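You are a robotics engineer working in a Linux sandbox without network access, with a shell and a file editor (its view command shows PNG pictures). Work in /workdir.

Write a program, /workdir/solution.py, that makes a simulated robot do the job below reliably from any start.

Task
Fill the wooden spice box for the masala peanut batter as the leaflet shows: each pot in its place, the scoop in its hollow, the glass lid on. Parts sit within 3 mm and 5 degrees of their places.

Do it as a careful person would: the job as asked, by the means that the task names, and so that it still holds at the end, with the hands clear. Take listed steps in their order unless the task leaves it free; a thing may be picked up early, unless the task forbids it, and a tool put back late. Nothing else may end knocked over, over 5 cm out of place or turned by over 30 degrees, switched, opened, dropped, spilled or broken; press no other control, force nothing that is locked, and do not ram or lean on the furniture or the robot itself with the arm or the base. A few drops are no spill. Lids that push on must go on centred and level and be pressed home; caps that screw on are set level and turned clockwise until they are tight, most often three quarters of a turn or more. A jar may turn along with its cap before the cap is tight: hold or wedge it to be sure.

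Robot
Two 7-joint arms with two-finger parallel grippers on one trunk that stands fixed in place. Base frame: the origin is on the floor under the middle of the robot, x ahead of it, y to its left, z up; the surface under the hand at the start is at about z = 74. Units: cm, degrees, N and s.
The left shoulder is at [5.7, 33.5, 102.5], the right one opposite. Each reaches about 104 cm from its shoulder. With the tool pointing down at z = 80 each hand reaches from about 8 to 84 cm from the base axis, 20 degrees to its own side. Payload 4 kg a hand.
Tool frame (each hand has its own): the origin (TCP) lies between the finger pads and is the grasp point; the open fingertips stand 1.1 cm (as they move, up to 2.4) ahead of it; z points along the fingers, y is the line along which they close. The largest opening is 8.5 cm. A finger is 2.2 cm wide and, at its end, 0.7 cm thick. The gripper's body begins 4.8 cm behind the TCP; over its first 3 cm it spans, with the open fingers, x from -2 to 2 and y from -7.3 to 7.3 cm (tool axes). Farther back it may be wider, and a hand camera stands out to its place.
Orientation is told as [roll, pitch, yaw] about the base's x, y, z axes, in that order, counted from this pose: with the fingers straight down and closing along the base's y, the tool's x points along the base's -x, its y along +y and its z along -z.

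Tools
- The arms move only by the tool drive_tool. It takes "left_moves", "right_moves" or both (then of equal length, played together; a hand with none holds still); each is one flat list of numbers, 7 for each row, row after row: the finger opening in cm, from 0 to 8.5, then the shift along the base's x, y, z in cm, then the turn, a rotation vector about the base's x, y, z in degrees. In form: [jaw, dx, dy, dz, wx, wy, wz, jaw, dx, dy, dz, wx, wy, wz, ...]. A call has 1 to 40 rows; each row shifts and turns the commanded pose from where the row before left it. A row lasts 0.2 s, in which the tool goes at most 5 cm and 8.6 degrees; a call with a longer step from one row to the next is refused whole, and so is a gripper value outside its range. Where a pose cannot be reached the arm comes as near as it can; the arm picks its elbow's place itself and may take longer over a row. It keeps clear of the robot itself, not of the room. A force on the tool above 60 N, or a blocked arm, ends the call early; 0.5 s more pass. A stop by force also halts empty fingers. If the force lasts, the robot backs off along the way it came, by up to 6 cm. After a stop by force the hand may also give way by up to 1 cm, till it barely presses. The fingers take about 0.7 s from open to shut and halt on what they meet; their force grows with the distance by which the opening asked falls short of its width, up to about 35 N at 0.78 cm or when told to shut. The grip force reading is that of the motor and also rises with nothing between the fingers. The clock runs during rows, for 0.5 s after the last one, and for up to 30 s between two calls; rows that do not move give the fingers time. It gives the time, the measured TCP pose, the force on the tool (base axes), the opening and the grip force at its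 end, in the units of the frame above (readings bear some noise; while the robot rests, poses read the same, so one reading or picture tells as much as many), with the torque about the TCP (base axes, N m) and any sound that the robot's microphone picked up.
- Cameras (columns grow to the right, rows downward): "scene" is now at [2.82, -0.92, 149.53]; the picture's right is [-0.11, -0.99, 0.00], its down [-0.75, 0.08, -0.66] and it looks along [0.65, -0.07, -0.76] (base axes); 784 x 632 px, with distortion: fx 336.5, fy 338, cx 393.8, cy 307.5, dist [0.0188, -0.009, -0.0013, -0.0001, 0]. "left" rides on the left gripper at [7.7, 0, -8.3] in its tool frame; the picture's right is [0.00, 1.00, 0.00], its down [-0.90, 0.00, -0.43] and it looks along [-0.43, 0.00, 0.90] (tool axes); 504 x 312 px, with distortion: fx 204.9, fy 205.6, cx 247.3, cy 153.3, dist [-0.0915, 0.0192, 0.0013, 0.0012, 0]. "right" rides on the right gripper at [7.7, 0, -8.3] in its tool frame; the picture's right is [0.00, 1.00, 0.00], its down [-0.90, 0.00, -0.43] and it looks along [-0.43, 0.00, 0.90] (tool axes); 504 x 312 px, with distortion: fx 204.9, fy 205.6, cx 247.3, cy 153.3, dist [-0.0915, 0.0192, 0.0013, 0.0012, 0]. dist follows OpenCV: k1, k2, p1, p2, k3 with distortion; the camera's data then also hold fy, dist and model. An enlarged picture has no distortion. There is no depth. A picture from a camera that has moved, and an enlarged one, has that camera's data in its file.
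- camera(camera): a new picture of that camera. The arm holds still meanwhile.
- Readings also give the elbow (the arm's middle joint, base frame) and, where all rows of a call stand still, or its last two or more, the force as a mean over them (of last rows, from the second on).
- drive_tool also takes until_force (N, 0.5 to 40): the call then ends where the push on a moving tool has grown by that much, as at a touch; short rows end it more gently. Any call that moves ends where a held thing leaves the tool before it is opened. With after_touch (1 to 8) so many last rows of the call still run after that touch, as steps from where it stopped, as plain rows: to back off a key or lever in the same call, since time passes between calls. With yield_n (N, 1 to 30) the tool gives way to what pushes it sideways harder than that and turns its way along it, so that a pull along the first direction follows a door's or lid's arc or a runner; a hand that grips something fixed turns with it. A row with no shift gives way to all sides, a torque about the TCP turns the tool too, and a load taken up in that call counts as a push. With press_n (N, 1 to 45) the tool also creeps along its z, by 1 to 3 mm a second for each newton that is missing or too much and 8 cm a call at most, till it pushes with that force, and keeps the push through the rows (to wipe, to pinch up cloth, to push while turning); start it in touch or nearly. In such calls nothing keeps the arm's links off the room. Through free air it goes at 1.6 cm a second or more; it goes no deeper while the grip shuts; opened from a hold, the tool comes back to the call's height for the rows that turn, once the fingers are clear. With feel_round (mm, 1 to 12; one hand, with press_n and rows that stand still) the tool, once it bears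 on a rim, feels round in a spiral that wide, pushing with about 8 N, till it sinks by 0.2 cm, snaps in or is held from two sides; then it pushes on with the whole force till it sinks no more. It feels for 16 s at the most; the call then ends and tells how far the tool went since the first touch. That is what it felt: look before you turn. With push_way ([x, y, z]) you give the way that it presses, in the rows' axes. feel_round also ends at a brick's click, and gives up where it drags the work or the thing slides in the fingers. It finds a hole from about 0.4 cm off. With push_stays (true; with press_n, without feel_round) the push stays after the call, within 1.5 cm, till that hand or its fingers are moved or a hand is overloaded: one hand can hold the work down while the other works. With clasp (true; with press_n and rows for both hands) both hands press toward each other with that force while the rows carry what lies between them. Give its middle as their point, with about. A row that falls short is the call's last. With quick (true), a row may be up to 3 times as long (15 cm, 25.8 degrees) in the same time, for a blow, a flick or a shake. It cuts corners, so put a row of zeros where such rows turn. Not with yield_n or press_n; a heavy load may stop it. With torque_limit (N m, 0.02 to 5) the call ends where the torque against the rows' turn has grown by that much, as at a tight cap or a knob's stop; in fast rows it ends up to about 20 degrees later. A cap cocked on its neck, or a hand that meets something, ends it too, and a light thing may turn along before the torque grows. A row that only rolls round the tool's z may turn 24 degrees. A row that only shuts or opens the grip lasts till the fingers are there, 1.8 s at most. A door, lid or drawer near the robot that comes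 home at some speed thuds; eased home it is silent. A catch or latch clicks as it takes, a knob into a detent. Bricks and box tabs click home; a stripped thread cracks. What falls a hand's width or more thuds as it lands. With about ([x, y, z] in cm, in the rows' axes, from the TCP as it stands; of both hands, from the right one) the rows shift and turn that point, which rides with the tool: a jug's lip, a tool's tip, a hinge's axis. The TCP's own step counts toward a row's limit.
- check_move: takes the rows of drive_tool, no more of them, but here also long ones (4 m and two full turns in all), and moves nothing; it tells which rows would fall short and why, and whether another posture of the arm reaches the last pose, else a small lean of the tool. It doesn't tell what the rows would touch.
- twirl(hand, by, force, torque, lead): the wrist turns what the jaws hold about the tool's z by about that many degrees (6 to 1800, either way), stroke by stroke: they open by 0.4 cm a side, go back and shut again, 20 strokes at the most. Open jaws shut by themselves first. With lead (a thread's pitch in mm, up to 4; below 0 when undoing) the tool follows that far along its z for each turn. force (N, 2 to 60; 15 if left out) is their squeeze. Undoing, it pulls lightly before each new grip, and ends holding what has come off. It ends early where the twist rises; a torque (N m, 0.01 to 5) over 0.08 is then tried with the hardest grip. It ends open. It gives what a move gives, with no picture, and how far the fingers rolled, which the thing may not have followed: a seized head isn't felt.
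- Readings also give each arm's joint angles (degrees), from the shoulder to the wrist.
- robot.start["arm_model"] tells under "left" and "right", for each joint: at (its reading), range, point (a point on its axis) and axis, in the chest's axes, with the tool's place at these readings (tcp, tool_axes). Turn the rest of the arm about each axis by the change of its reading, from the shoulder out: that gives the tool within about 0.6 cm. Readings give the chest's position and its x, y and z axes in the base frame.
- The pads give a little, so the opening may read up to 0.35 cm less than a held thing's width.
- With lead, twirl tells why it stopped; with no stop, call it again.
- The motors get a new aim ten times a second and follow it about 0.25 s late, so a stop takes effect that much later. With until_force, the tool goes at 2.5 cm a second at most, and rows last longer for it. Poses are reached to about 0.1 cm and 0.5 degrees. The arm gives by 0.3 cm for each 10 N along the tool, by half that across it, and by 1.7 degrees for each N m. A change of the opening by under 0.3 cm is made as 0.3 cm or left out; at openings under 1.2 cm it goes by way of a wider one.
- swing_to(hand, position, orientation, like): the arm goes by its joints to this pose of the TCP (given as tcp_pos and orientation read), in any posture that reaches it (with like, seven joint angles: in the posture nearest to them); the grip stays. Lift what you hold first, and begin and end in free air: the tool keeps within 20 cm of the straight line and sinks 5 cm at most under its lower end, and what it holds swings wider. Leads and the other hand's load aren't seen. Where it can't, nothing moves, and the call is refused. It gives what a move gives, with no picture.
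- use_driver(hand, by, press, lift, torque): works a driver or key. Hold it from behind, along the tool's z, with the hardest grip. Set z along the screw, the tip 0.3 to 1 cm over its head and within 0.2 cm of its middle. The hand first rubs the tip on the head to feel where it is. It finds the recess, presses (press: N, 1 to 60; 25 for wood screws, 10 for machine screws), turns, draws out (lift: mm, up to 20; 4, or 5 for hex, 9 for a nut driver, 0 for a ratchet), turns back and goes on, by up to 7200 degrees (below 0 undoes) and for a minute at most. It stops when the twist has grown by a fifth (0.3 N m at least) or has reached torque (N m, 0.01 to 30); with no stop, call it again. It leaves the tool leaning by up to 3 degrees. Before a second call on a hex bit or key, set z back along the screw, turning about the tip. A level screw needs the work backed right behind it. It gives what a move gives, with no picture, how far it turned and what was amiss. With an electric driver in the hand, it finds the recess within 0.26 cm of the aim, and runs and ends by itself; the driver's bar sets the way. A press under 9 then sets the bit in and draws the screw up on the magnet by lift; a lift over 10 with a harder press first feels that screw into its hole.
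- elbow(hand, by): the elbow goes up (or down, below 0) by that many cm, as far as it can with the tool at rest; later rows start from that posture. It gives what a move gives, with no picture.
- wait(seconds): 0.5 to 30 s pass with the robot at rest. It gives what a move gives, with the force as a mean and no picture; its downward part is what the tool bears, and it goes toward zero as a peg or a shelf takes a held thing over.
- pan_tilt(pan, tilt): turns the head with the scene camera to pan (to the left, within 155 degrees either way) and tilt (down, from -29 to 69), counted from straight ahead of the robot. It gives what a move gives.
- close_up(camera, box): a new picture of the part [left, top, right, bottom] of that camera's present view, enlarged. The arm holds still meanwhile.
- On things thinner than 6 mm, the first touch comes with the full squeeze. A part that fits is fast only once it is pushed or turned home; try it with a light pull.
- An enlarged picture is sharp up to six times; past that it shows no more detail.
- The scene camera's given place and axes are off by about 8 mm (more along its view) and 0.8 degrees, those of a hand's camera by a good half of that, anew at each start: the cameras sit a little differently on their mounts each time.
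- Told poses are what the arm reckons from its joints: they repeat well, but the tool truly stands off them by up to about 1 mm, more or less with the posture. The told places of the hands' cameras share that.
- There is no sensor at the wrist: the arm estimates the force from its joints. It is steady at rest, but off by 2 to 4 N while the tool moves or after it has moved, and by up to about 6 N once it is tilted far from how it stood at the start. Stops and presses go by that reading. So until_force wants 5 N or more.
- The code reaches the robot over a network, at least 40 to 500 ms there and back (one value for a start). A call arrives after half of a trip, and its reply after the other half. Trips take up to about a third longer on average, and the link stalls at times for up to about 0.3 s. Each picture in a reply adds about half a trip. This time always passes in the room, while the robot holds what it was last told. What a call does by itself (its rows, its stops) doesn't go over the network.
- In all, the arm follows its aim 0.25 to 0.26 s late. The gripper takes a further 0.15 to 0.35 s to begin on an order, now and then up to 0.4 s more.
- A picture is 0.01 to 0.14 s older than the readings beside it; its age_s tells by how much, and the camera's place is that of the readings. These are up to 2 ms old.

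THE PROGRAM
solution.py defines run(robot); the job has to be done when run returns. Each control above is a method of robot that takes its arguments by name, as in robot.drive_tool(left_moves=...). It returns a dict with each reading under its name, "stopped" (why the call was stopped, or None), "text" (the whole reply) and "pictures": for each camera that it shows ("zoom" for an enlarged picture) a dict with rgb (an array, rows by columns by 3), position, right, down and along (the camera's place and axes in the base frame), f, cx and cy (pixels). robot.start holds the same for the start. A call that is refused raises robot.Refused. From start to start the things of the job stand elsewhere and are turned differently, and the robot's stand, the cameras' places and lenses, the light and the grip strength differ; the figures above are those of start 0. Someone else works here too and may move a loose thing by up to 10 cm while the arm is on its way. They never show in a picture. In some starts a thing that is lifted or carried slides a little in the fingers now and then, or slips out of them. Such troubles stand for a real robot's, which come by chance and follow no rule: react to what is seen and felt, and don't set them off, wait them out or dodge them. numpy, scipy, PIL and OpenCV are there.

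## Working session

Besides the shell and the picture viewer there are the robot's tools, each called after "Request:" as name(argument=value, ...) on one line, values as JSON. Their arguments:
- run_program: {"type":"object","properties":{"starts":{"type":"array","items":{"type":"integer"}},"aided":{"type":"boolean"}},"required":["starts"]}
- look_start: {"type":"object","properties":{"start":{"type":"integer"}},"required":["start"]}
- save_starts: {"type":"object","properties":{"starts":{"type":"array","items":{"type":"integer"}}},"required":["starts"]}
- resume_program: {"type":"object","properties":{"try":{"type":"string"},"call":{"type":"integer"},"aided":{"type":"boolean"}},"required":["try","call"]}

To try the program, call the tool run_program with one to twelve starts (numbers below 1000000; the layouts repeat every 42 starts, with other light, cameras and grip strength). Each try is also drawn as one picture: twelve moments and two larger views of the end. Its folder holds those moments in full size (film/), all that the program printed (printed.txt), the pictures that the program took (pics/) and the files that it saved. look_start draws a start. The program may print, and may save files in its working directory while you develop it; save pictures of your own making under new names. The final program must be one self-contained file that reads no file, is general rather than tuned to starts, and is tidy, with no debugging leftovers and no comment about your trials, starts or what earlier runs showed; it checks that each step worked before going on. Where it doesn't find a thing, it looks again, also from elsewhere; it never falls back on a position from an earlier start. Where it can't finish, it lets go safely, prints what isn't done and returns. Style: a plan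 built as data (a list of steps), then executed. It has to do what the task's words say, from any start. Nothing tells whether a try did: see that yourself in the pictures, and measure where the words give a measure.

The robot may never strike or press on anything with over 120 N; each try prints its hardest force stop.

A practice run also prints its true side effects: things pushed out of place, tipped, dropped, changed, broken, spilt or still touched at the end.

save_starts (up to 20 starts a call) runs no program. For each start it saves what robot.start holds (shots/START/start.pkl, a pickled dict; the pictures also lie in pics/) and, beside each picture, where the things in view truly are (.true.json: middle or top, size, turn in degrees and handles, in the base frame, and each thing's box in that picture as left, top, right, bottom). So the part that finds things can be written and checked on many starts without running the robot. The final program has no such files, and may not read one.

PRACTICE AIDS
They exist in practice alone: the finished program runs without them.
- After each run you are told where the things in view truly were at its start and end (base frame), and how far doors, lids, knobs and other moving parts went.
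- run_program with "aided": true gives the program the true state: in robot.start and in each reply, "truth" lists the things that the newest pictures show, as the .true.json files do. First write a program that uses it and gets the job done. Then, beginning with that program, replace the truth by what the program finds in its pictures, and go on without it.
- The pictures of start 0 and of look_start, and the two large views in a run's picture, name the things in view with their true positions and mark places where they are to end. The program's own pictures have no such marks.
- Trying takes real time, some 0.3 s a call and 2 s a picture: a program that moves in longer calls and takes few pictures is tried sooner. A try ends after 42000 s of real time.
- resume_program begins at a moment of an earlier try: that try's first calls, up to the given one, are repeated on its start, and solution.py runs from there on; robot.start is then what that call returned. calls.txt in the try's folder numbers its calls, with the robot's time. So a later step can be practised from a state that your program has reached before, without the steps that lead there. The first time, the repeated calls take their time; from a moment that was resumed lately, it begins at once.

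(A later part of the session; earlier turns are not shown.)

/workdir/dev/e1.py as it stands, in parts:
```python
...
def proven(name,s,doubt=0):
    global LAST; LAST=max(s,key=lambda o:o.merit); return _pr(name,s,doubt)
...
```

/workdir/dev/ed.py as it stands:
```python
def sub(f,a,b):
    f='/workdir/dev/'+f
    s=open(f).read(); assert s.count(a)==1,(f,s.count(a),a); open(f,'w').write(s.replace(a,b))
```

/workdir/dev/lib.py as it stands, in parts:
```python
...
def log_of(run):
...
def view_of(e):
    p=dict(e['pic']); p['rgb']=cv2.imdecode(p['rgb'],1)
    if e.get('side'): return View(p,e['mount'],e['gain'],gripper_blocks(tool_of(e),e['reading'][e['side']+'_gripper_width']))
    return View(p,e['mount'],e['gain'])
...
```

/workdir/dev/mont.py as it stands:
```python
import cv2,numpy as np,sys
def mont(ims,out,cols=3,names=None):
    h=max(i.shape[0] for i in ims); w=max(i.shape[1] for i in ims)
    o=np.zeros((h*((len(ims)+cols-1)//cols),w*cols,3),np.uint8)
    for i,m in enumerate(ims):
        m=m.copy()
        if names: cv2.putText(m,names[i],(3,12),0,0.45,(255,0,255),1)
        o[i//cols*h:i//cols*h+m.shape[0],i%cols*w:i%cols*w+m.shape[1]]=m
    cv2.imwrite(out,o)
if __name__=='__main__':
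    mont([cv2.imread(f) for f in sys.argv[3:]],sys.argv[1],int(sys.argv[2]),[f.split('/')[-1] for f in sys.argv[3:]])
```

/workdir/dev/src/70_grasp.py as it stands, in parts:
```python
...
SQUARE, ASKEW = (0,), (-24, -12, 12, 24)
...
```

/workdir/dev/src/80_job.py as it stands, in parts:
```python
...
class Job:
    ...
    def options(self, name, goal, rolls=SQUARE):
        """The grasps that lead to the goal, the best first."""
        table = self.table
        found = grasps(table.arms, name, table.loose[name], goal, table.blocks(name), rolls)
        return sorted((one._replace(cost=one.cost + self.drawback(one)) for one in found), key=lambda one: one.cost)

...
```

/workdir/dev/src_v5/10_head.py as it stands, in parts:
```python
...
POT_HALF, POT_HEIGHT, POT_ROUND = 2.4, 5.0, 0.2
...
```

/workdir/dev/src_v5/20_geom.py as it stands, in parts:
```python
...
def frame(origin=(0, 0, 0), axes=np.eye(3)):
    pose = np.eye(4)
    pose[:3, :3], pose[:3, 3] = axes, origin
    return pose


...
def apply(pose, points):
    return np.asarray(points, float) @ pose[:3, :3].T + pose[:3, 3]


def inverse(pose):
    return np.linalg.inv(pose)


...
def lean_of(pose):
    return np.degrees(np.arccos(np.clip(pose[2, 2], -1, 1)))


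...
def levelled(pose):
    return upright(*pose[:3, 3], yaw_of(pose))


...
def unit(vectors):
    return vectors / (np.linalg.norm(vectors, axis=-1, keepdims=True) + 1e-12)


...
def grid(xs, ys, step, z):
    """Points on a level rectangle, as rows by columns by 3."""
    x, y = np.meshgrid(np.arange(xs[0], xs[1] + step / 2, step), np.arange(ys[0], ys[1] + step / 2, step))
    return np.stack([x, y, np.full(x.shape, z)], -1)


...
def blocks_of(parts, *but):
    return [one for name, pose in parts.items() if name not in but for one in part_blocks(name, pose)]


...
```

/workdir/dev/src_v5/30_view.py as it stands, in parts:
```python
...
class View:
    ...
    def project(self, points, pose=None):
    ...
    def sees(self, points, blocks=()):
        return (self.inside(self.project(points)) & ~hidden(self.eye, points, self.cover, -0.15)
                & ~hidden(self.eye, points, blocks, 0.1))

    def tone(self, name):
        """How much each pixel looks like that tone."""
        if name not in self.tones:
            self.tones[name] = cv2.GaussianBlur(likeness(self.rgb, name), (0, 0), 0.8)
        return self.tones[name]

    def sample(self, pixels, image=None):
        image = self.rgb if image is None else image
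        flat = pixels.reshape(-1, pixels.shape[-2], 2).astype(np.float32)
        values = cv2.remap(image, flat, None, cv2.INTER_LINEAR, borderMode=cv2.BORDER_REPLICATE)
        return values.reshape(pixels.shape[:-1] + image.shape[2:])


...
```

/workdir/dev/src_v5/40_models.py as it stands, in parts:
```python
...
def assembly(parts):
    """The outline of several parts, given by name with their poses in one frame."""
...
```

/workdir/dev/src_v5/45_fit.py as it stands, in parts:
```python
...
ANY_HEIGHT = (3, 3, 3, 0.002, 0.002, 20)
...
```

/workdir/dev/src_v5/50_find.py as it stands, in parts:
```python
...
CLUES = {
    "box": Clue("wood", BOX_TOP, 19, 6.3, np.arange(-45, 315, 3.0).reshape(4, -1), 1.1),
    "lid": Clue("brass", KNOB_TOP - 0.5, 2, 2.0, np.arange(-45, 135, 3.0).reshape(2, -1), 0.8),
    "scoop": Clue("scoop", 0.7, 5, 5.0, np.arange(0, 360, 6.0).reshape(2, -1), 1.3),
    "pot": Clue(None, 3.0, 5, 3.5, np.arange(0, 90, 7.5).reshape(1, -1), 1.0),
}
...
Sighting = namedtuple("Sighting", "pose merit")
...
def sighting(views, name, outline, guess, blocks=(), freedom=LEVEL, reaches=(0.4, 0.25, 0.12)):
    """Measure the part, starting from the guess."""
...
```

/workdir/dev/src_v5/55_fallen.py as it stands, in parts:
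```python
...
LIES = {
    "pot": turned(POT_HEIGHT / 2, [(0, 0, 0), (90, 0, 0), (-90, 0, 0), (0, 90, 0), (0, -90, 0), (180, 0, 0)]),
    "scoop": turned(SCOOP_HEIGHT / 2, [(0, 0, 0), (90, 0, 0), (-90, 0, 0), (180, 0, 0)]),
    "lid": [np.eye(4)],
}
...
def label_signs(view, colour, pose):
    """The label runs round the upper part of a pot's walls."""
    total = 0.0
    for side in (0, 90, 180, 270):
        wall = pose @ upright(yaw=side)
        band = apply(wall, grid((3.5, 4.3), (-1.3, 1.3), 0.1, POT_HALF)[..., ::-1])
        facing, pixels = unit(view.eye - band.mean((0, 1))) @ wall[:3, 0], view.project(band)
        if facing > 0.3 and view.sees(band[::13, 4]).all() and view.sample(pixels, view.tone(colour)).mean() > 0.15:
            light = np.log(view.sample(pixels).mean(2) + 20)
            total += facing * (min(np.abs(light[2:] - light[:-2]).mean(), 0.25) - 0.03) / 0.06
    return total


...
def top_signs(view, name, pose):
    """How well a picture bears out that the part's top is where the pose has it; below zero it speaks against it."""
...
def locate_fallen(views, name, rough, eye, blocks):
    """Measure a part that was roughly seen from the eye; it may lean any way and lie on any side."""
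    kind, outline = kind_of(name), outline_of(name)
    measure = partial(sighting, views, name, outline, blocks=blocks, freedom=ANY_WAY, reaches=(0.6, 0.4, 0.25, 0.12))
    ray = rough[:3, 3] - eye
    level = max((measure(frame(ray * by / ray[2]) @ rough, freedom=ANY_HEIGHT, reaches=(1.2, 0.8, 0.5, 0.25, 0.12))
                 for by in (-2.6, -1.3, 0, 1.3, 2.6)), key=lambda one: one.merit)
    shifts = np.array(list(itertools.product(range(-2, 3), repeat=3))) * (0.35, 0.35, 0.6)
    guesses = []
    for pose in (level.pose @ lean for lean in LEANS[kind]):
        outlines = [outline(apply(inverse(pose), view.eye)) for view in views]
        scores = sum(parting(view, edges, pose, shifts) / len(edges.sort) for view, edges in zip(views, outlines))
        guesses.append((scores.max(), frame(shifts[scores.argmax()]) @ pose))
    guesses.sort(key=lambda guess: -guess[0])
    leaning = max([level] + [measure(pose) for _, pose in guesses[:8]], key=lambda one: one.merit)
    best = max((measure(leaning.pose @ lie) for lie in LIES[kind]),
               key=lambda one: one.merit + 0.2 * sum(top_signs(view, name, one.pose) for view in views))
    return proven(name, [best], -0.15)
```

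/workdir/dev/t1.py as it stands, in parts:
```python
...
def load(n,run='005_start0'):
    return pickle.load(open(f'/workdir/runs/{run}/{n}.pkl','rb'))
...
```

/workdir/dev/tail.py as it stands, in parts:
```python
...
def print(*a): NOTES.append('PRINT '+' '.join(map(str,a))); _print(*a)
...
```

View /tmp/v.png

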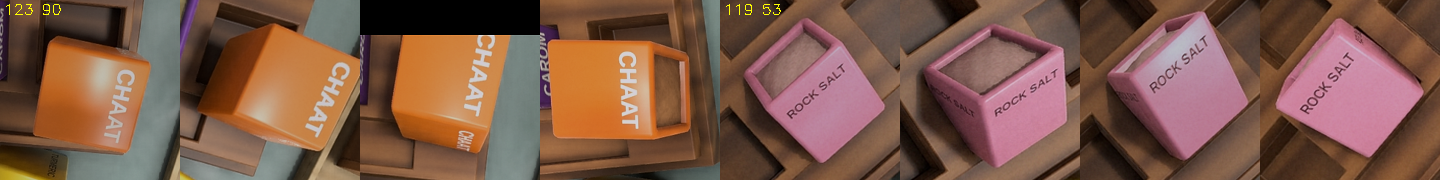

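```bash
cd /workdir/dev && cat > e4.py <<'EOF'
from lib import *
D=pickle.load(open('F.pkl','rb')); R={**pickle.load(open('R0.pkl','rb')),**pickle.load(open('R1.pkl','rb'))}
M=[]
for k in sorted(R):
    d=D[k]; name=d['name']; views=[view_of(x) for x in d['es'][1:]]; tilt=d['t']['tilt']
    leans=np.array([lean_of(p) for p,m in R[k]])
    old=np.array([m+.2*sum(top_signs(v,name,p) for v in views) for p,m in R[k]]); b=old.argmax()
    M.append((round(float(old[b]-np.sort(old)[-2]),2),k,name,tilt,round(leans[b]),'' if abs(leans[b]-tilt)<12 else 'WRONG'))
print(len(M),sorted(M)[:14],[m for m in M if m[-1]])
EOF
python e4.py; cat > e5.py <<'EOF'
from ed import sub
sub('src/55_fallen.py','''        band = apply(wall, grid((3.5, 4.3), (-1.3, 1.3), 0.1, POT_HALF)[..., ::-1])
        facing, pixels = unit(view.eye - band.mean((0, 1))) @ wall[:3, 0], view.project(band)
        if facing > 0.3 and view.sees(band[::13, 4]).all() and view.sample(pixels, view.tone(colour)).mean() > 0.15:
            light = np.log(view.sample(pixels).mean(2) + 20)
''','''        band, face = (apply(wall, grid(heights, (-1.3, 1.3), 0.1, POT_HALF)[..., ::-1])
                      for heights in ((3.5, 4.3), (1.5, 4.6)))
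        facing = unit(view.eye - band.mean((0, 1))) @ wall[:3, 0]
        in_sight = view.sees(band[::13, 4]).all() and view.sample(view.project(face), view.tone(colour)).mean() > 0.15
        if facing > 0.3 and in_sight:
            light = np.log(view.sample(view.project(band)).mean(2) + 20)
''')
EOF
python e5.py; python e4.py
```

```text
93 [(0.1, 123, 'orange', 90, 91, ''), (0.14, 116, 'yellow', 180, 176, ''), (0.19, 67, 'blue', 180, 179, ''), (0.21, 68, 'blue', 180, 179, ''), (0.26, 66, 'blue', 180, 179, ''), (0.31, 0, 'red', 148, 149, ''), (0.42, 65, 'blue', 180, 179, ''), (0.43, 14, 'purple', 0, 6, ''), (0.46, 32, 'red', 0, 2, ''), (0.52, 107, 'white', 0, 2, ''), (0.53, 37, 'blue', 0, 5, ''), (0.55, 104, 'red', 0, 7, ''), (0.56, 97, 'black', 0, 0, ''), (0.57, 114, 'yellow', 0, 7, '')] []
93 [(0.21, 116, 'yellow', 180, 176, ''), (0.27, 67, 'blue', 180, 179, ''), (0.3, 68, 'blue', 180, 179, ''), (0.33, 66, 'blue', 180, 179, ''), (0.34, 0, 'red', 148, 149, ''), (0.43, 14, 'purple', 0, 6, ''), (0.46, 32, 'red', 0, 2, ''), (0.52, 65, 'blue', 180, 179, ''), (0.52, 107, 'white', 0, 2, ''), (0.56, 97, 'black', 0, 0, ''), (0.57, 114, 'yellow', 0, 7, ''), (0.58, 120, 'pink', 0, 2, ''), (0.63, 115, 'yellow', 0, 4, ''), (0.65, 122, 'purple', 0, 4, '')] []
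```

```bash
cd /workdir/dev && cat > e6.py <<'EOF'
from lib import *
D=pickle.load(open('F.pkl','rb')); R={**pickle.load(open('R0.pkl','rb')),**pickle.load(open('R1.pkl','rb'))}
for k in sorted(R):
    d=D[k]; name=d['name']; views=[view_of(x) for x in d['es'][1:]]; tilt=d['t']['tilt']; e=d['es'][0]
    parts={**e['loose'],**{n:e['loose']['box']@p for n,p in e['seated'].items()}}
    blocks=blocks_of(parts,name)
    pose,m=max(R[k],key=lambda pm:pm[1]+.2*sum(top_signs(v,name,pm[0]) for v in views))
    lie=min(LIES['pot'],key=lambda lie:lean_of(pose@inverse(lie))); rest=pose@inverse(lie)
    if 2.5<lean_of(rest)<25:
        mid=frame((0,0,2.5)); lv=levelled(rest@mid)@inverse(mid)
        f=sighting(views,name,assembly({name:lie}),lv,blocks,ANY_HEIGHT)
        err=lambda p:np.round(apply(p,(0,0,2.5))-d['t']['centre'],2)
        print(k,name,'true',tilt,'got',round(lean_of(rest),1),'merit %.2f level %.2f'%(m,f.merit),err(rest),err(f.pose))
EOF
python e6.py
```

```text
7 blue true 0 got 2.7 merit 1.25 level 1.24 [ 0.06 -0.12  0.01] [ 0.11 -0.25  0.06]
13 purple true 0 got 6.9 merit 1.59 level 1.26 [ 0.14 -0.35 -0.07] [ 0.03 -0.16 -0.1 ]
14 purple true 0 got 6.3 merit 1.45 level 1.65 [0.03 0.07 0.06] [-0.05 -0.07  0.04]
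21 red true 3 got 5.4 merit 1.72 level 1.72 [ 0.03  0.06 -0.18] [-0.14 -0.01 -0.09]
22 white true 10 got 9.7 merit 1.82 level 1.39 [-0.06  0.01  0.05] [-0.03  0.15  0.03]
33 white true 103 got 24.1 merit 1.91 level 0.81 [ 0.   -0.19  0.08] [-0.21 -0.35  0.12]
36 blue true 65 got 24.9 merit 1.76 level 0.98 [ 0.17 -0.26 -0.05] [ 0.11 -0.12  0.23]
37 blue true 0 got 4.6 merit 1.37 level 1.21 [ 0.3  -0.21 -0.  ] [ 0.19 -0.13 -0.  ]
41 pink true 22 got 19.6 merit 1.59 level 0.87 [-0.05 -0.1   0.05] [ 0.21 -0.12  0.25]
43 orange true 21 got 21.9 merit 1.65 level 1.04 [ 0.02 -0.01 -0.1 ] [-0.39 -0.09 -0.17]
46 red true 106 got 22.9 merit 1.44 level 0.73 [0.04 0.12 0.01] [ 0.31  0.07 -0.4 ]
52 black true 0 got 4.2 merit 1.28 level 1.43 [-0.09  0.23 -0.01] [ 0.    0.17 -0.03]
56 purple true 7 got 6.4 merit 1.62 level 1.36 [-0.02  0.17  0.06] [ 0.03  0.32 -0.03]
92 white true 0 got 5.2 merit 1.38 level 1.50 [ 0.08 -0.05  0.05] [-0.03  0.03 -0.01]
93 green true 25 got 24.5 merit 1.92 level 0.87 [ 0.1   0.02 -0.06] [ 0.18  0.2  -0.23]
94 blue true 26 got 24.9 merit 1.90 level 0.95 [-0.    0.01 -0.07] [-0.16  0.03  0.3 ]
100 orange true 21 got 19.4 merit 1.60 level 1.19 [ 0.02 -0.03 -0.09] [ 0.04 -0.28 -0.42]
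104 red true 0 got 6.8 merit 1.18 level 1.04 [ 0.05 -0.18 -0.1 ] [-0.13 -0.12 -0.03]
109 green true 0 got 4.0 merit 1.43 level 1.50 [-0.15 -0.04  0.15] [-0.14 -0.15  0.11]
111 blue true 90 got 6.0 merit 1.31 level 1.34 [-0.2  -0.23 -0.03] [-0.01 -0.12 -0.11]
112 blue true 0 got 3.0 merit 1.45 level 1.45 [-0.25 -0.06 -0.05] [-0.17 -0.13 -0.15]
114 yellow true 0 got 6.9 merit 1.15 level 1.12 [ 0.12 -0.34 -0.01] [ 0.01 -0.26 -0.01]
115 yellow true 0 got 4.0 merit 1.26 level 1.23 [-0.   -0.37 -0.04] [ 0.   -0.27 -0.04]
116 yellow true 180 got 4.3 merit 0.91 level 0.74 [-0.34 -0.3   0.17] [-0.28 -0.13  0.24]
118 black true 0 got 3.7 merit 1.20 level 1.22 [ 0.13 -0.03  0.17] [0.05 0.07 0.09]
121 purple true 0 got 9.4 merit 1.57 level 1.55 [-0.01 -0.49 -0.04] [-0.08 -0.18 -0.21]
122 purple true 0 got 4.2 merit 1.43 level 1.46 [-0.01 -0.1  -0.09] [-0.05 -0.16  0.15]
124 orange true 0 got 6.9 merit 1.03 level 0.97 [ 0.02 -0.04 -0.22] [-0.16 -0.02 -0.17]
```

```bash
cd /workdir/dev && cat > e5.py <<'EOF'
from ed import sub
sub('src/55_fallen.py','''    return proven(name, [best], -0.15)
''','''    lie = min(LIES[kind], key=lambda one: lean_of(best.pose @ inverse(one)))
    middle = frame((0, 0, CLUES[kind].height))
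    rest = levelled(best.pose @ inverse(lie) @ middle) @ inverse(middle)
    flat = sighting(views, name, assembly({name: lie}), rest, blocks, ANY_HEIGHT)
    # Resting flat is likelier than leaning a little.
    return proven(name, [best, Sighting(flat.pose @ lie, flat.merit + 0.2)], -0.15)
''')
EOF
python e5.py; cat e1.py; grep -n "scoop" ../runs/019_start*/notes.txt | grep PRINT | cut -c1-220 | head -30
```

```text
from lib import *
import time
D=pickle.load(open('F.pkl','rb'))
ks=list(map(int,sys.argv[1:])) or range(len(D))
_pr=proven
def proven(name,s,doubt=0):
    global LAST; LAST=max(s,key=lambda o:o.merit); return _pr(name,s,doubt)
import lib; lib.proven=proven
for k in ks:
    d=D[k]; es=d['es']; name=d['name']; e=es[0]; t=time.time()
    if name not in e['loose']: continue
    parts={**e['loose'],**{n:e['loose']['box']@p for n,p in e['seated'].items()}}
    blocks=blocks_of(parts,name) if name!='lid' else []
    first=view_of(e); views=[view_of(x) for x in es[1:]]
    rough=locate_roughly(first,name,e['loose'][name],blocks)
    if rough is None: print(k,name,'no rough'); continue
    p=locate_fallen(views,name,rough,first.eye,blocks); P=LAST.pose
    print(k,name,d['t']['centre'],d['t']['tilt'],'| err',apply(P,(0,0,{'scoop':.8,'lid':3.2}.get(name,2.5)))-d['t']['centre'],'lean %.0f'%lean_of(P),'up',P[:3,2],'merit %.2f'%LAST.merit,p is not None,'%.1fs'%(time.time()-t))
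../runs/019_start49/notes.txt:1050:PRINT scoop: CHAOS row 6
../runs/019_start49/notes.txt:1094:PRINT scoop: the fingers met something on the way down
../runs/019_start49/notes.txt:1138:PRINT scoop: the fingers met something on the way down
../runs/019_start49/notes.txt:1184:PRINT scoop: the fingers met something on the way down
../runs/019_start49/notes.txt:1227:PRINT scoop: the fingers met something on the way down
../runs/019_start49/notes.txt:1383:PRINT bad ['blue', 'scoop']
../runs/019_start56/notes.txt:1135:PRINT scoop: CHAOS row 1
../runs/019_start56/notes.txt:1172:PRINT scoop: the fingers met something on the way down
../runs/019_start56/notes.txt:1211:PRINT scoop: the fingers met something on the way down
../runs/019_start57/notes.txt:845:PRINT scoop: CHAOS row 4
../runs/019_start57/notes.txt:881:PRINT scoop: the fingers met something on the way down
../runs/019_start63/notes.txt:1232:PRINT scoop: CHAOS row 9
```

```bash
cd /workdir/dev && sed -n 1050,1135p ../runs/019_start49/notes.txt | cut -c1-230 | grep -v "merit\|PIC"; echo ----; sed -n 1135,1175p ../runs/019_start56/notes.txt | cut -c1-230 | grep -v "merit\|PIC"; echo; sed -n 845,885p ../runs/019_start57/notes.txt | cut -c1-230 | grep -v "merit\|PIC"; grep "PIC.*scoop" ../runs/019_start49/notes.txt | head -20
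```

```text
PRINT scoop: CHAOS row 6
717 drive r 3 set_jaw<let_go 1264.0 [63.04, -6.37, 85.56] [-0.2, 15.2, -94.8] E [-35.0, 125.79] w 1.88 0.0 F [0.2, -0.4, 0.2]  
718 drive r 2 rise<let_go 1265.0 [63.03, -6.3, 86.98] [-0.2, 15.2, -94.7] E [-34.9, 126.4] w 1.88 0.1 F [-0.1, 0.5, -0.7]  
719 drive r 11 go_to_rest<clear_for<examine 1267.9 [54.63, -10.34, 97.07] [0.3, 9.9, -154.5] E [-31.2, 138.81] w 1.88 0.1 F [-0.7, 0.4, -0.2]  
720 swing r 0 go_to_rest<clear_for<examine 1270.5 [41.94, -53.99, 103.99] [0.0, 4.8, 155.0] E [-38.09, 143.61] w 1.88 0.1 F [1.5, 0.4, 0.9]  
721 drive l 17 move<examine<_ex 1274.5 [58.77, -3.15, 97.22] [-0.5, 25.0, 144.9] E [26.79, 136.9] w 8.53 0.2 F [-0.6, 2.1, 0.9]  
723 drive l 6 move<examine<_ex 1279.7 [57.59, -0.82, 89.64] [-0.1, 9.9, 146.4] E [24.3, 132.19] w 8.53 0.0 F [-1.0, 0.8, 0.5]  
725 drive l 6 move<examine<_ex 1281.7 [59.07, 10.51, 89.54] [-0.2, 20.1, 156.3] E [31.19, 136.98] w 8.53 0.0 F [-0.8, -0.1, 1.9]  
727 drive l 6 move<examine<_ex 1283.7 [48.41, 5.34, 89.63] [0.1, 14.9, 146.3] E [29.39, 139.01] w 8.53 0.1 F [-0.4, 0.1, 1.5]  
729 drive l 6 move<examine<_ex 1285.7 [47.78, -6.63, 89.49] [0.0, 19.9, 136.2] E [23.71, 136.59] w 8.53 0.1 F [-0.8, 1.0, 1.1]  
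732 drive l 11 move<reach_for 1292.4 [60.21, -0.85, 85.92] [3.2, 20.1, 82.4] E [33.21, 121.2] w 1.83 0.1 F [-0.4, -0.5, 0.9]  
735 drive l 2 move<reach_for 1295.0 [59.74, -1.03, 85.86] [-0.1, 15.1, 80.6] E [31.39, 123.1] w 1.83 0.0 F [0.3, 0.8, 2.3]  
736 drive l 19 feel<descend<take 1299.6 [59.71, -1.02, 78.02] [-0.1, 15.1, 80.7] E [31.3, 119.18] w 1.83 0.0 F [-1.9, -0.6, 3.0] stopped in row 19 (left hand): the force on the tool changed by as muc 
PRINT scoop: the fingers met something on the way down
737 drive l 3 set_jaw<let_go 1300.8 [59.71, -1.02, 78.02] [-0.1, 15.1, 80.7] E [31.3, 119.18] w 1.83 0.0 F [-1.7, -0.7, 2.9]  
738 drive l 8 rise<let_go 1303.0 [59.69, -1.04, 87.01] [-0.1, 15.1, 80.6] E [31.39, 123.6] w 1.83 0.1 F [-1.2, -0.2, 0.8]  
739 drive l 13 move<examine<_ex 1306.3 [55.17, 0.97, 97.3] [0.4, 25.1, 146.5] E [30.2, 139.2] w 8.53 0.0 F [-0.2, 1.0, 1.1]  
741 drive l 6 move<examine<_ex 1311.4 [57.56, -0.73, 89.62] [0.2, 9.7, 146.3] E [25.01, 131.92] w 8.53 0.1 F [-0.7, 0.6, 1.4]  
743 drive l 6 move<examine<_ex 1313.4 [59.11, 10.61, 89.51] [0.2, 19.8, 156.4] E [32.01, 136.8] w 8.53 0.2 F [-1.1, 0.0, 1.3]  
745 drive l 6 move<examine<_ex 1315.4 [48.42, 5.36, 89.67] [-0.3, 14.8, 146.5] E [29.9, 138.71] w 8.53 0.1 F [-0.2, 0.2, 0.4]  
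747 drive l 6 move<examine<_ex 1317.4 [47.85, -6.6, 89.5] [0.1, 19.8, 136.3] E [24.1, 136.41] w 8.53 0.0 F [-1.0, 0.4, 0.8]  
749 drive l 5 go_to_rest<clear_for<reach_for 1322.9 [44.89, -3.77, 97.0] [-0.1, 10.2, 136.2] E [26.4, 138.0] w 8.53 0.1 F [-0.3, 0.8, 0.4]  
750 swing l 0 go_to_rest<clear_for<reach_for 1326.0 [35.89, 46.02, 104.05] [0.3, 5.0, -155.0] E [33.49, 144.59] w 8.53 0.1 F [0.0, -0.4, 0.9]  
752 drive r 19 move<reach_for 1330.5 [59.97, -2.2, 85.97] [-2.7, 19.0, -99.9] E [-31.0, 129.2] w 1.88 0.1 F [-1.1, -0.7, 1.4]  
----
PRINT scoop: CHAOS row 1
843 drive r 3 set_jaw<let_go 1396.5 [63.06, -17.81, 85.65] [-0.2, 20.0, -90.1] E [-42.19, 127.98] w 1.88 0.0 F [0.0, 0.1, 0.3]  ['hardest press of base, trunk or arm so far: 57 N', 'stops so far: 1']
844 drive r 2 rise<let_go 1397.5 [63.03, -17.78, 87.03] [-0.2, 20.0, -90.1] E [-42.11, 128.59] w 1.88 0.1 F [0.4, 0.7, -0.3]  ['hardest press of base, trunk or arm so far: 57 N', 'stops so far: 1']
845 drive r 13 go_to_rest<clear_for<examine 1400.7 [57.78, -19.16, 97.1] [0.2, 10.2, -164.7] E [-31.21, 139.68] w 1.88 0.1 F [-0.1, -0.4, 0.2]  ['hardest press of base, trunk or arm so far: 57 N', 'stops so far: 1']
846 swing r 0 go_to_rest<clear_for<examine 1403.3 [41.94, -54.0, 103.97] [0.0, 5.0, 154.9] E [-37.78, 143.59] w 1.88 0.1 F [0.9, 1.1, 0.9]  ['hardest press of base, trunk or arm so far: 57 N', 'stops so far: 1']
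847 drive l 20 move<examine<_ex 1407.8 [59.14, -14.03, 97.2] [-0.4, 24.9, 137.9] E [19.79, 132.7] w 8.48 0.1 F [0.5, 1.2, -0.7]  ['hardest press of base, trunk or arm so far: 57 N', 'stops so far: 1']
849 drive l 6 move<examine<_ex 1412.5 [56.36, -15.69, 89.71] [0.0, 10.1, 135.5] E [13.8, 125.91] w 8.48 0.1 F [0.7, 0.3, -0.2]  ['hardest press of base, trunk or arm so far: 57 N', 'stops so far: 1']
851 drive l 6 move<examine<_ex 1414.4 [60.59, -5.58, 89.29] [0.1, 25.0, 144.3] E [23.3, 133.19] w 8.48 0.1 F [1.8, 0.5, -1.0]  ['hardest press of base, trunk or arm so far: 57 N', 'stops so far: 1']
853 drive l 6 move<examine<_ex 1416.3 [49.12, -8.75, 89.45] [-0.1, 20.2, 135.7] E [21.79, 135.81] w 8.48 0.0 F [1.0, 0.7, -0.1]  ['hardest press of base, trunk or arm so far: 57 N', 'stops so far: 1']
855 drive l 6 move<examine<_ex 1418.2 [46.41, -20.24, 89.24] [0.3, 24.9, 127.2] E [16.0, 132.79] w 8.48 0.1 F [1.0, 0.7, -0.1]  ['hardest press of base, trunk or arm so far: 57 N', 'stops so far: 1']
857 drive l 6 go_to_rest<clear_for<reach_for 1423.5 [38.5, -9.65, 97.02] [-0.1, 10.1, 126.9] E [22.41, 138.41] w 8.48 0.0 F [0.9, 0.7, -0.6]  ['hardest press of base, trunk or arm so far: 57 N', 'stops so far: 1']
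858 swing l 0 go_to_rest<clear_for<reach_for 1427.0 [35.99, 45.99, 104.01] [0.0, 5.1, -155.1] E [33.5, 144.57] w 8.48 0.0 F [1.4, -0.8, -0.9]  ['hardest press of base, trunk or arm so far: 57 N', 'stops so far: 1']
860 drive r 14 move<reach_for 1430.4 [59.96, -18.18, 85.63] [2.8, 3.4, 90.8] E [-21.4, 131.48] w 1.88 0.2 F [-0.3, -0.2, 1.9]  ['hardest press of base, trunk or arm so far: 57 N', 'stops so far: 1']
863 drive r 2 move<reach_for 1433.2 [59.93, -18.32, 85.64] [2.8, 3.8, 90.0] E [-21.21, 131.4] w 2.21 0.0 F [0.3, 0.7, 1.0]  ['hardest press of base, trunk or arm so far: 57 N', 'stops so far: 1']
864 drive r 19 feel<descend<take 1437.6 [59.58, -18.02, 77.97] [2.8, 3.8, 90.0] E [-19.99, 128.2] w 2.21 0.1 F [0.5, 0.1, 2.1] stopped in row 19 (right hand): the force on the tool changed by as mu ['hardest press of base, trunk o
PRINT scoop: the fingers met something on the way down
865 drive r 3 set_jaw<let_go 1438.7 [59.58, -18.02, 77.97] [2.8, 3.8, 90.0] E [-20.01, 128.2] w 2.21 0.1 F [0.4, 0.5, 1.5]  ['hardest press of base, trunk or arm so far: 57 N', 'stops so far: 1']
866 drive r 8 rise<let_go 1440.9 [59.62, -18.11, 87.0] [2.5, 3.8, 90.0] E [-21.1, 132.11] w 2.21 0.1 F [-0.3, 0.8, -0.2]  ['hardest press of base, trunk or arm so far: 57 N', 'stops so far: 1']
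867 drive r 18 go_to_rest<clear_for<examine 1445.1 [57.52, -18.79, 97.16] [-0.1, 10.0, -164.2] E [-31.2, 139.71] w 2.21 0.1 F [1.1, 1.8, 0.3]  ['hardest press of base, trunk or arm so far: 57 N', 'stops so far: 1']

PRINT scoop: CHAOS row 4
579 drive r 3 set_jaw<let_go 1005.7 [59.57, -2.16, 85.68] [0.1, 20.1, -90.5] E [-30.2, 129.71] w 1.89 0.0 F [-1.0, 0.7, -0.2]  
580 drive r 2 rise<let_go 1006.7 [59.57, -2.12, 86.98] [0.1, 20.1, -90.5] E [-30.19, 130.29] w 1.89 0.0 F [0.6, 0.9, -1.9]  
581 drive r 11 go_to_rest<clear_for<examine 1009.7 [52.46, -6.23, 97.03] [-0.1, 9.8, -149.9] E [-24.69, 139.81] w 1.89 0.0 F [-0.1, 1.7, 0.0]  
582 swing r 0 go_to_rest<clear_for<examine 1013.0 [42.01, -54.01, 104.01] [-0.3, 5.1, 155.1] E [-38.01, 143.62] w 1.89 0.0 F [0.4, 1.3, -0.4]  
583 drive l 16 move<examine<_ex 1016.9 [55.3, 1.13, 97.24] [0.0, 24.8, 146.6] E [28.3, 139.79] w 8.51 0.0 F [-0.3, -3.1, -1.6]  
585 drive l 6 move<examine<_ex 1021.8 [55.62, 0.84, 89.65] [-0.1, 10.1, 146.6] E [24.7, 134.28] w 8.51 0.1 F [-0.5, -3.3, -0.7]  
587 drive l 6 move<examine<_ex 1023.8 [57.04, 12.12, 89.49] [0.1, 20.0, 157.2] E [30.7, 138.49] w 8.51 0.1 F [-1.2, -1.6, -0.9]  
589 drive l 6 move<examine<_ex 1025.8 [46.4, 6.91, 89.64] [-0.2, 15.0, 146.9] E [28.91, 140.3] w 8.51 0.1 F [0.6, -0.2, 0.6]  
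591 drive l 6 move<examine<_ex 1027.8 [45.86, -4.96, 89.42] [0.0, 19.9, 136.0] E [23.81, 138.2] w 8.51 0.0 F [1.0, -1.0, 0.8]  
593 drive l 4 go_to_rest<clear_for<overview 1033.2 [44.72, -3.87, 97.01] [0.1, 10.2, 136.1] E [24.99, 138.9] w 8.51 0.1 F [-0.1, 0.0, -0.3]  
594 swing l 0 go_to_rest<clear_for<overview 1036.4 [36.0, 45.97, 104.0] [0.1, 4.8, -154.9] E [33.61, 144.58] w 8.51 0.1 F [0.5, -0.7, 0.2]  
601 drive l 22 move<reach_for<relay 1049.1 [59.15, -0.96, 86.6] [10.7, 24.0, 76.1] E [28.41, 121.21] w 2.94 0.0 F [-0.4, -0.7, -0.3]  
604 drive l 5 move<reach_for<relay 1052.0 [57.75, 1.3, 85.89] [-0.2, 25.1, 71.9] E [33.81, 126.18] w 2.94 0.0 F [-0.7, -2.3, -1.2]  
605 drive l 19 feel<descend<take 1056.5 [57.81, 1.22, 77.99] [-0.1, 25.1, 71.9] E [33.31, 122.09] w 2.94 0.0 F [1.7, -2.4, 2.1] stopped in row 19 (left hand): the force on the tool changed by as muc 
PRINT scoop: the fingers met something on the way down
606 drive l 3 set_jaw<let_go 1057.7 [57.81, 1.22, 77.99] [-0.1, 25.1, 71.9] E [33.31, 122.09] w 2.94 0.2 F [1.6, -2.4, 1.5]  
607 drive l 8 rise<let_go 1059.9 [57.78, 1.18, 87.0] [-0.2, 25.1, 71.9] E [33.69, 126.7] w 2.94 0.0 F [0.0, -2.2, 0.7]  
608 drive l 14 move<examine<_ex 1063.3 [52.79, 2.8, 97.24] [0.1, 25.4, 146.5] E [26.38, 141.49] w 8.51 0.0 F [0.0, -2.2, -0.4]  
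708 PIC 228 right scoop reach_for
712 PIC 229 right scoop take
722 PIC 230 left scoop examine<_ex
724 PIC 231 zoom scoop examine<_ex
726 PIC 232 zoom scoop examine<_ex
728 PIC 233 zoom scoop examine<_ex
730 PIC 234 zoom scoop examine<_ex
733 PIC 235 left scoop reach_for
740 PIC 236 left scoop examine<_ex
742 PIC 237 zoom scoop examine<_ex
744 PIC 238 zoom scoop examine<_ex
746 PIC 239 zoom scoop examine<_ex
748 PIC 240 zoom scoop examine<_ex
753 PIC 241 right scoop reach_for
762 PIC 242 left scoop examine<_ex
764 PIC 243 zoom scoop examine<_ex
766 PIC 244 zoom scoop examine<_ex
768 PIC 245 zoom scoop examine<_ex
770 PIC 246 zoom scoop examine<_ex
773 PIC 247 left scoop reach_for
```

```bash
cd /workdir/dev && cat v4.py; grep "PIC.*scoop reach_for" ../runs/019_start56/notes.txt ../runs/019_start57/notes.txt; python v4.py 019_start49 231 234 235 241; python - <<'EOF'
from lib import *
for run,i in (('019_start49',235),('019_start49',236),('019_start49',242)):
    e=log_of(run)[i]; print(e['truth']['scoop'], e['truth']['box']['centre'], e['truth']['box']['yaw']); print(np.round(e['loose']['scoop'],2), e['lies'].keys())
EOF
```

```text
from lib import *
run=sys.argv[1]; L=log_of(run); ims=[]
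for i in map(int,sys.argv[2:]):
    e=L[i]; v=view_of(e); im=bgr(v); t=e['truth'].get(e['name'],{})
    print(i,e['name'],e['tag'],e['side'],t.get('centre'),t.get('yaw'),'tilt',t.get('tilt'))
    im=cv2.resize(im,(504,312))
    cv2.putText(im,str(i),(5,20),0,.6,(0,255,255),2); ims.append(im)
while len(ims)%3: ims.append(ims[0]*0)
cv2.imwrite('/tmp/v.png',np.vstack([np.hstack(ims[i:i+3]) for i in range(0,len(ims),3)]))
../runs/019_start56/notes.txt:834 PIC 293 right scoop reach_for
../runs/019_start56/notes.txt:861 PIC 300 right scoop reach_for
../runs/019_start56/notes.txt:883 PIC 306 right scoop reach_for
../runs/019_start56/notes.txt:903 PIC 312 left scoop reach_for
../runs/019_start57/notes.txt:570 PIC 181 right scoop reach_for
../runs/019_start57/notes.txt:602 PIC 193 left scoop reach_for<relay
../runs/019_start57/notes.txt:627 PIC 204 right scoop reach_for<relay
../runs/019_start57/notes.txt:688 PIC 221 left scoop reach_for<relay
../runs/019_start57/notes.txt:704 PIC 223 right scoop reach_for
231 scoop examine<_ex left [59.5, -1.9, 74.8] -99.0 tilt 0
234 scoop examine<_ex left [59.5, -1.9, 74.8] -99.0 tilt 0
235 scoop reach_for left [59.5, -1.9, 74.8] -99.0 tilt 0
241 scoop reach_for right [59.5, -1.9, 74.8] -99.0 tilt 0
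{'name': 'wooden scoop', 'centre': [59.5, -1.9, 74.8], 'size': [10.4, 2.4, 1.6], 'yaw': -99.0, 'tilt': 0, 'foot_top_z': [74.0, 75.6]} [73.2, -7.7, 75.6] -94.0
[[-0.16  0.99  0.05 59.42]
 [-0.99 -0.16 -0.01 -2.  ]
 [-0.   -0.05  1.   74.06]
 [ 0.    0.    0.    1.  ]] dict_keys(['blue'])
{'name': 'wooden scoop', 'centre': [59.5, -1.9, 74.8], 'size': [10.4, 2.4, 1.6], 'yaw': -99.0, 'tilt': 0, 'foot_top_z': [74.0, 75.6]} [73.2, -7.7, 75.6] -94.0
[[-0.16  0.99 -0.   59.54]
 [-0.99 -0.16 -0.   -1.99]
 [-0.    0.    1.   74.  ]
 [ 0.    0.    0.    1.  ]] dict_keys(['blue'])
{'name': 'wooden scoop', 'centre': [59.5, -1.9, 74.8], 'size': [10.4, 2.4, 1.6], 'yaw': -99.0, 'tilt': 0, 'foot_top_z': [74.0, 75.6]} [73.2, -7.7, 75.6] -94.0
[[-0.15  0.99  0.04 59.4 ]
 [-0.99 -0.15  0.01 -1.99]
 [ 0.02 -0.04  1.   73.86]
 [ 0.    0.    0.    1.  ]] dict_keys(['blue'])
```

View /tmp/v.png

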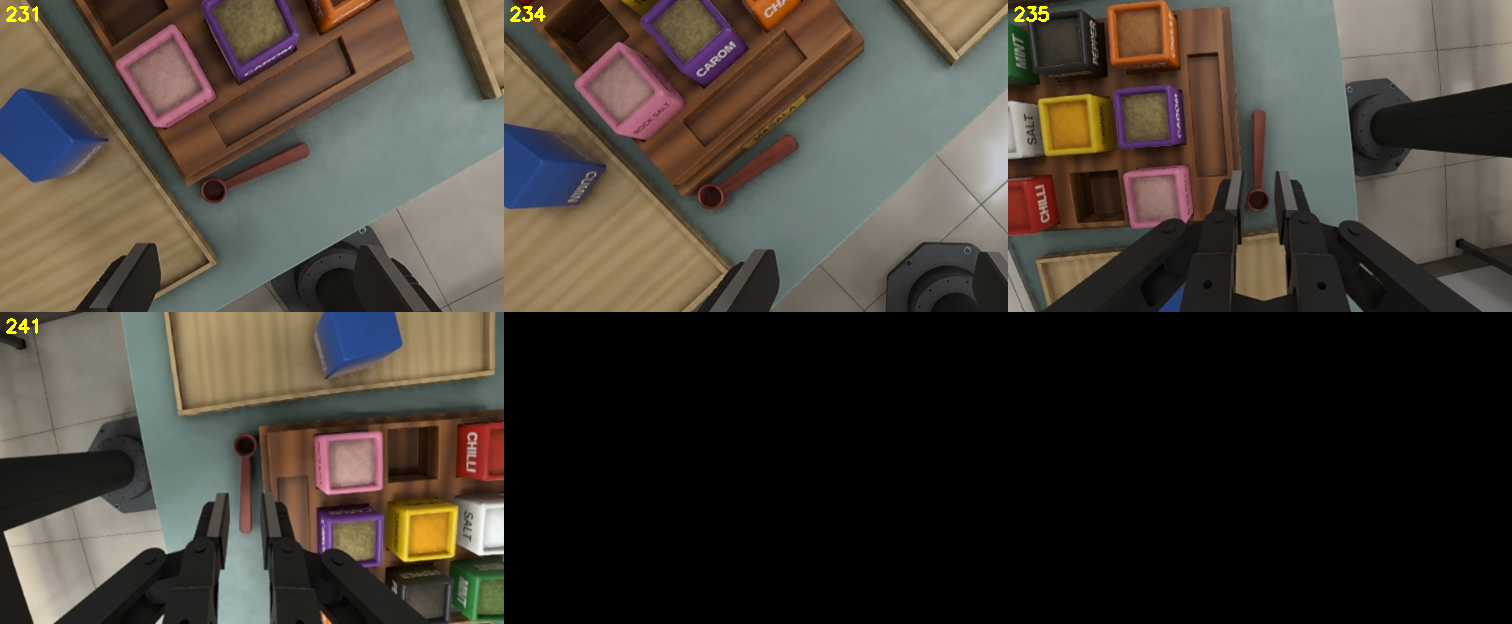

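```bash
cd /workdir/dev && cat > e5.py <<'EOF'
from ed import sub
sub('src/80_job.py','''        """The grasps that lead to the goal, the best first."""
        table = self.table
''','''        """The grasps that lead to the goal, the best first; after two that failed, all rolls are allowed."""
        table, rolls = self.table, SQUARE + ASKEW if len(self.failed) > 1 else rolls
''')
EOF
python e5.py; ./build.sh; cat > chk.py <<'EOF'
import sys,re,glob
for run in sorted(glob.glob(f'/workdir/runs/{sys.argv[1]}*')):
    print(run, open(run+'/printed.txt').read().strip().replace('\n',' | ')[-600:])
EOF
ls ../runs/019_start57
```

```text
1724 ../solution.py
calls.txt
film
film.png
log.pkl
notes.txt
pics
printed.txt
solution.py
```

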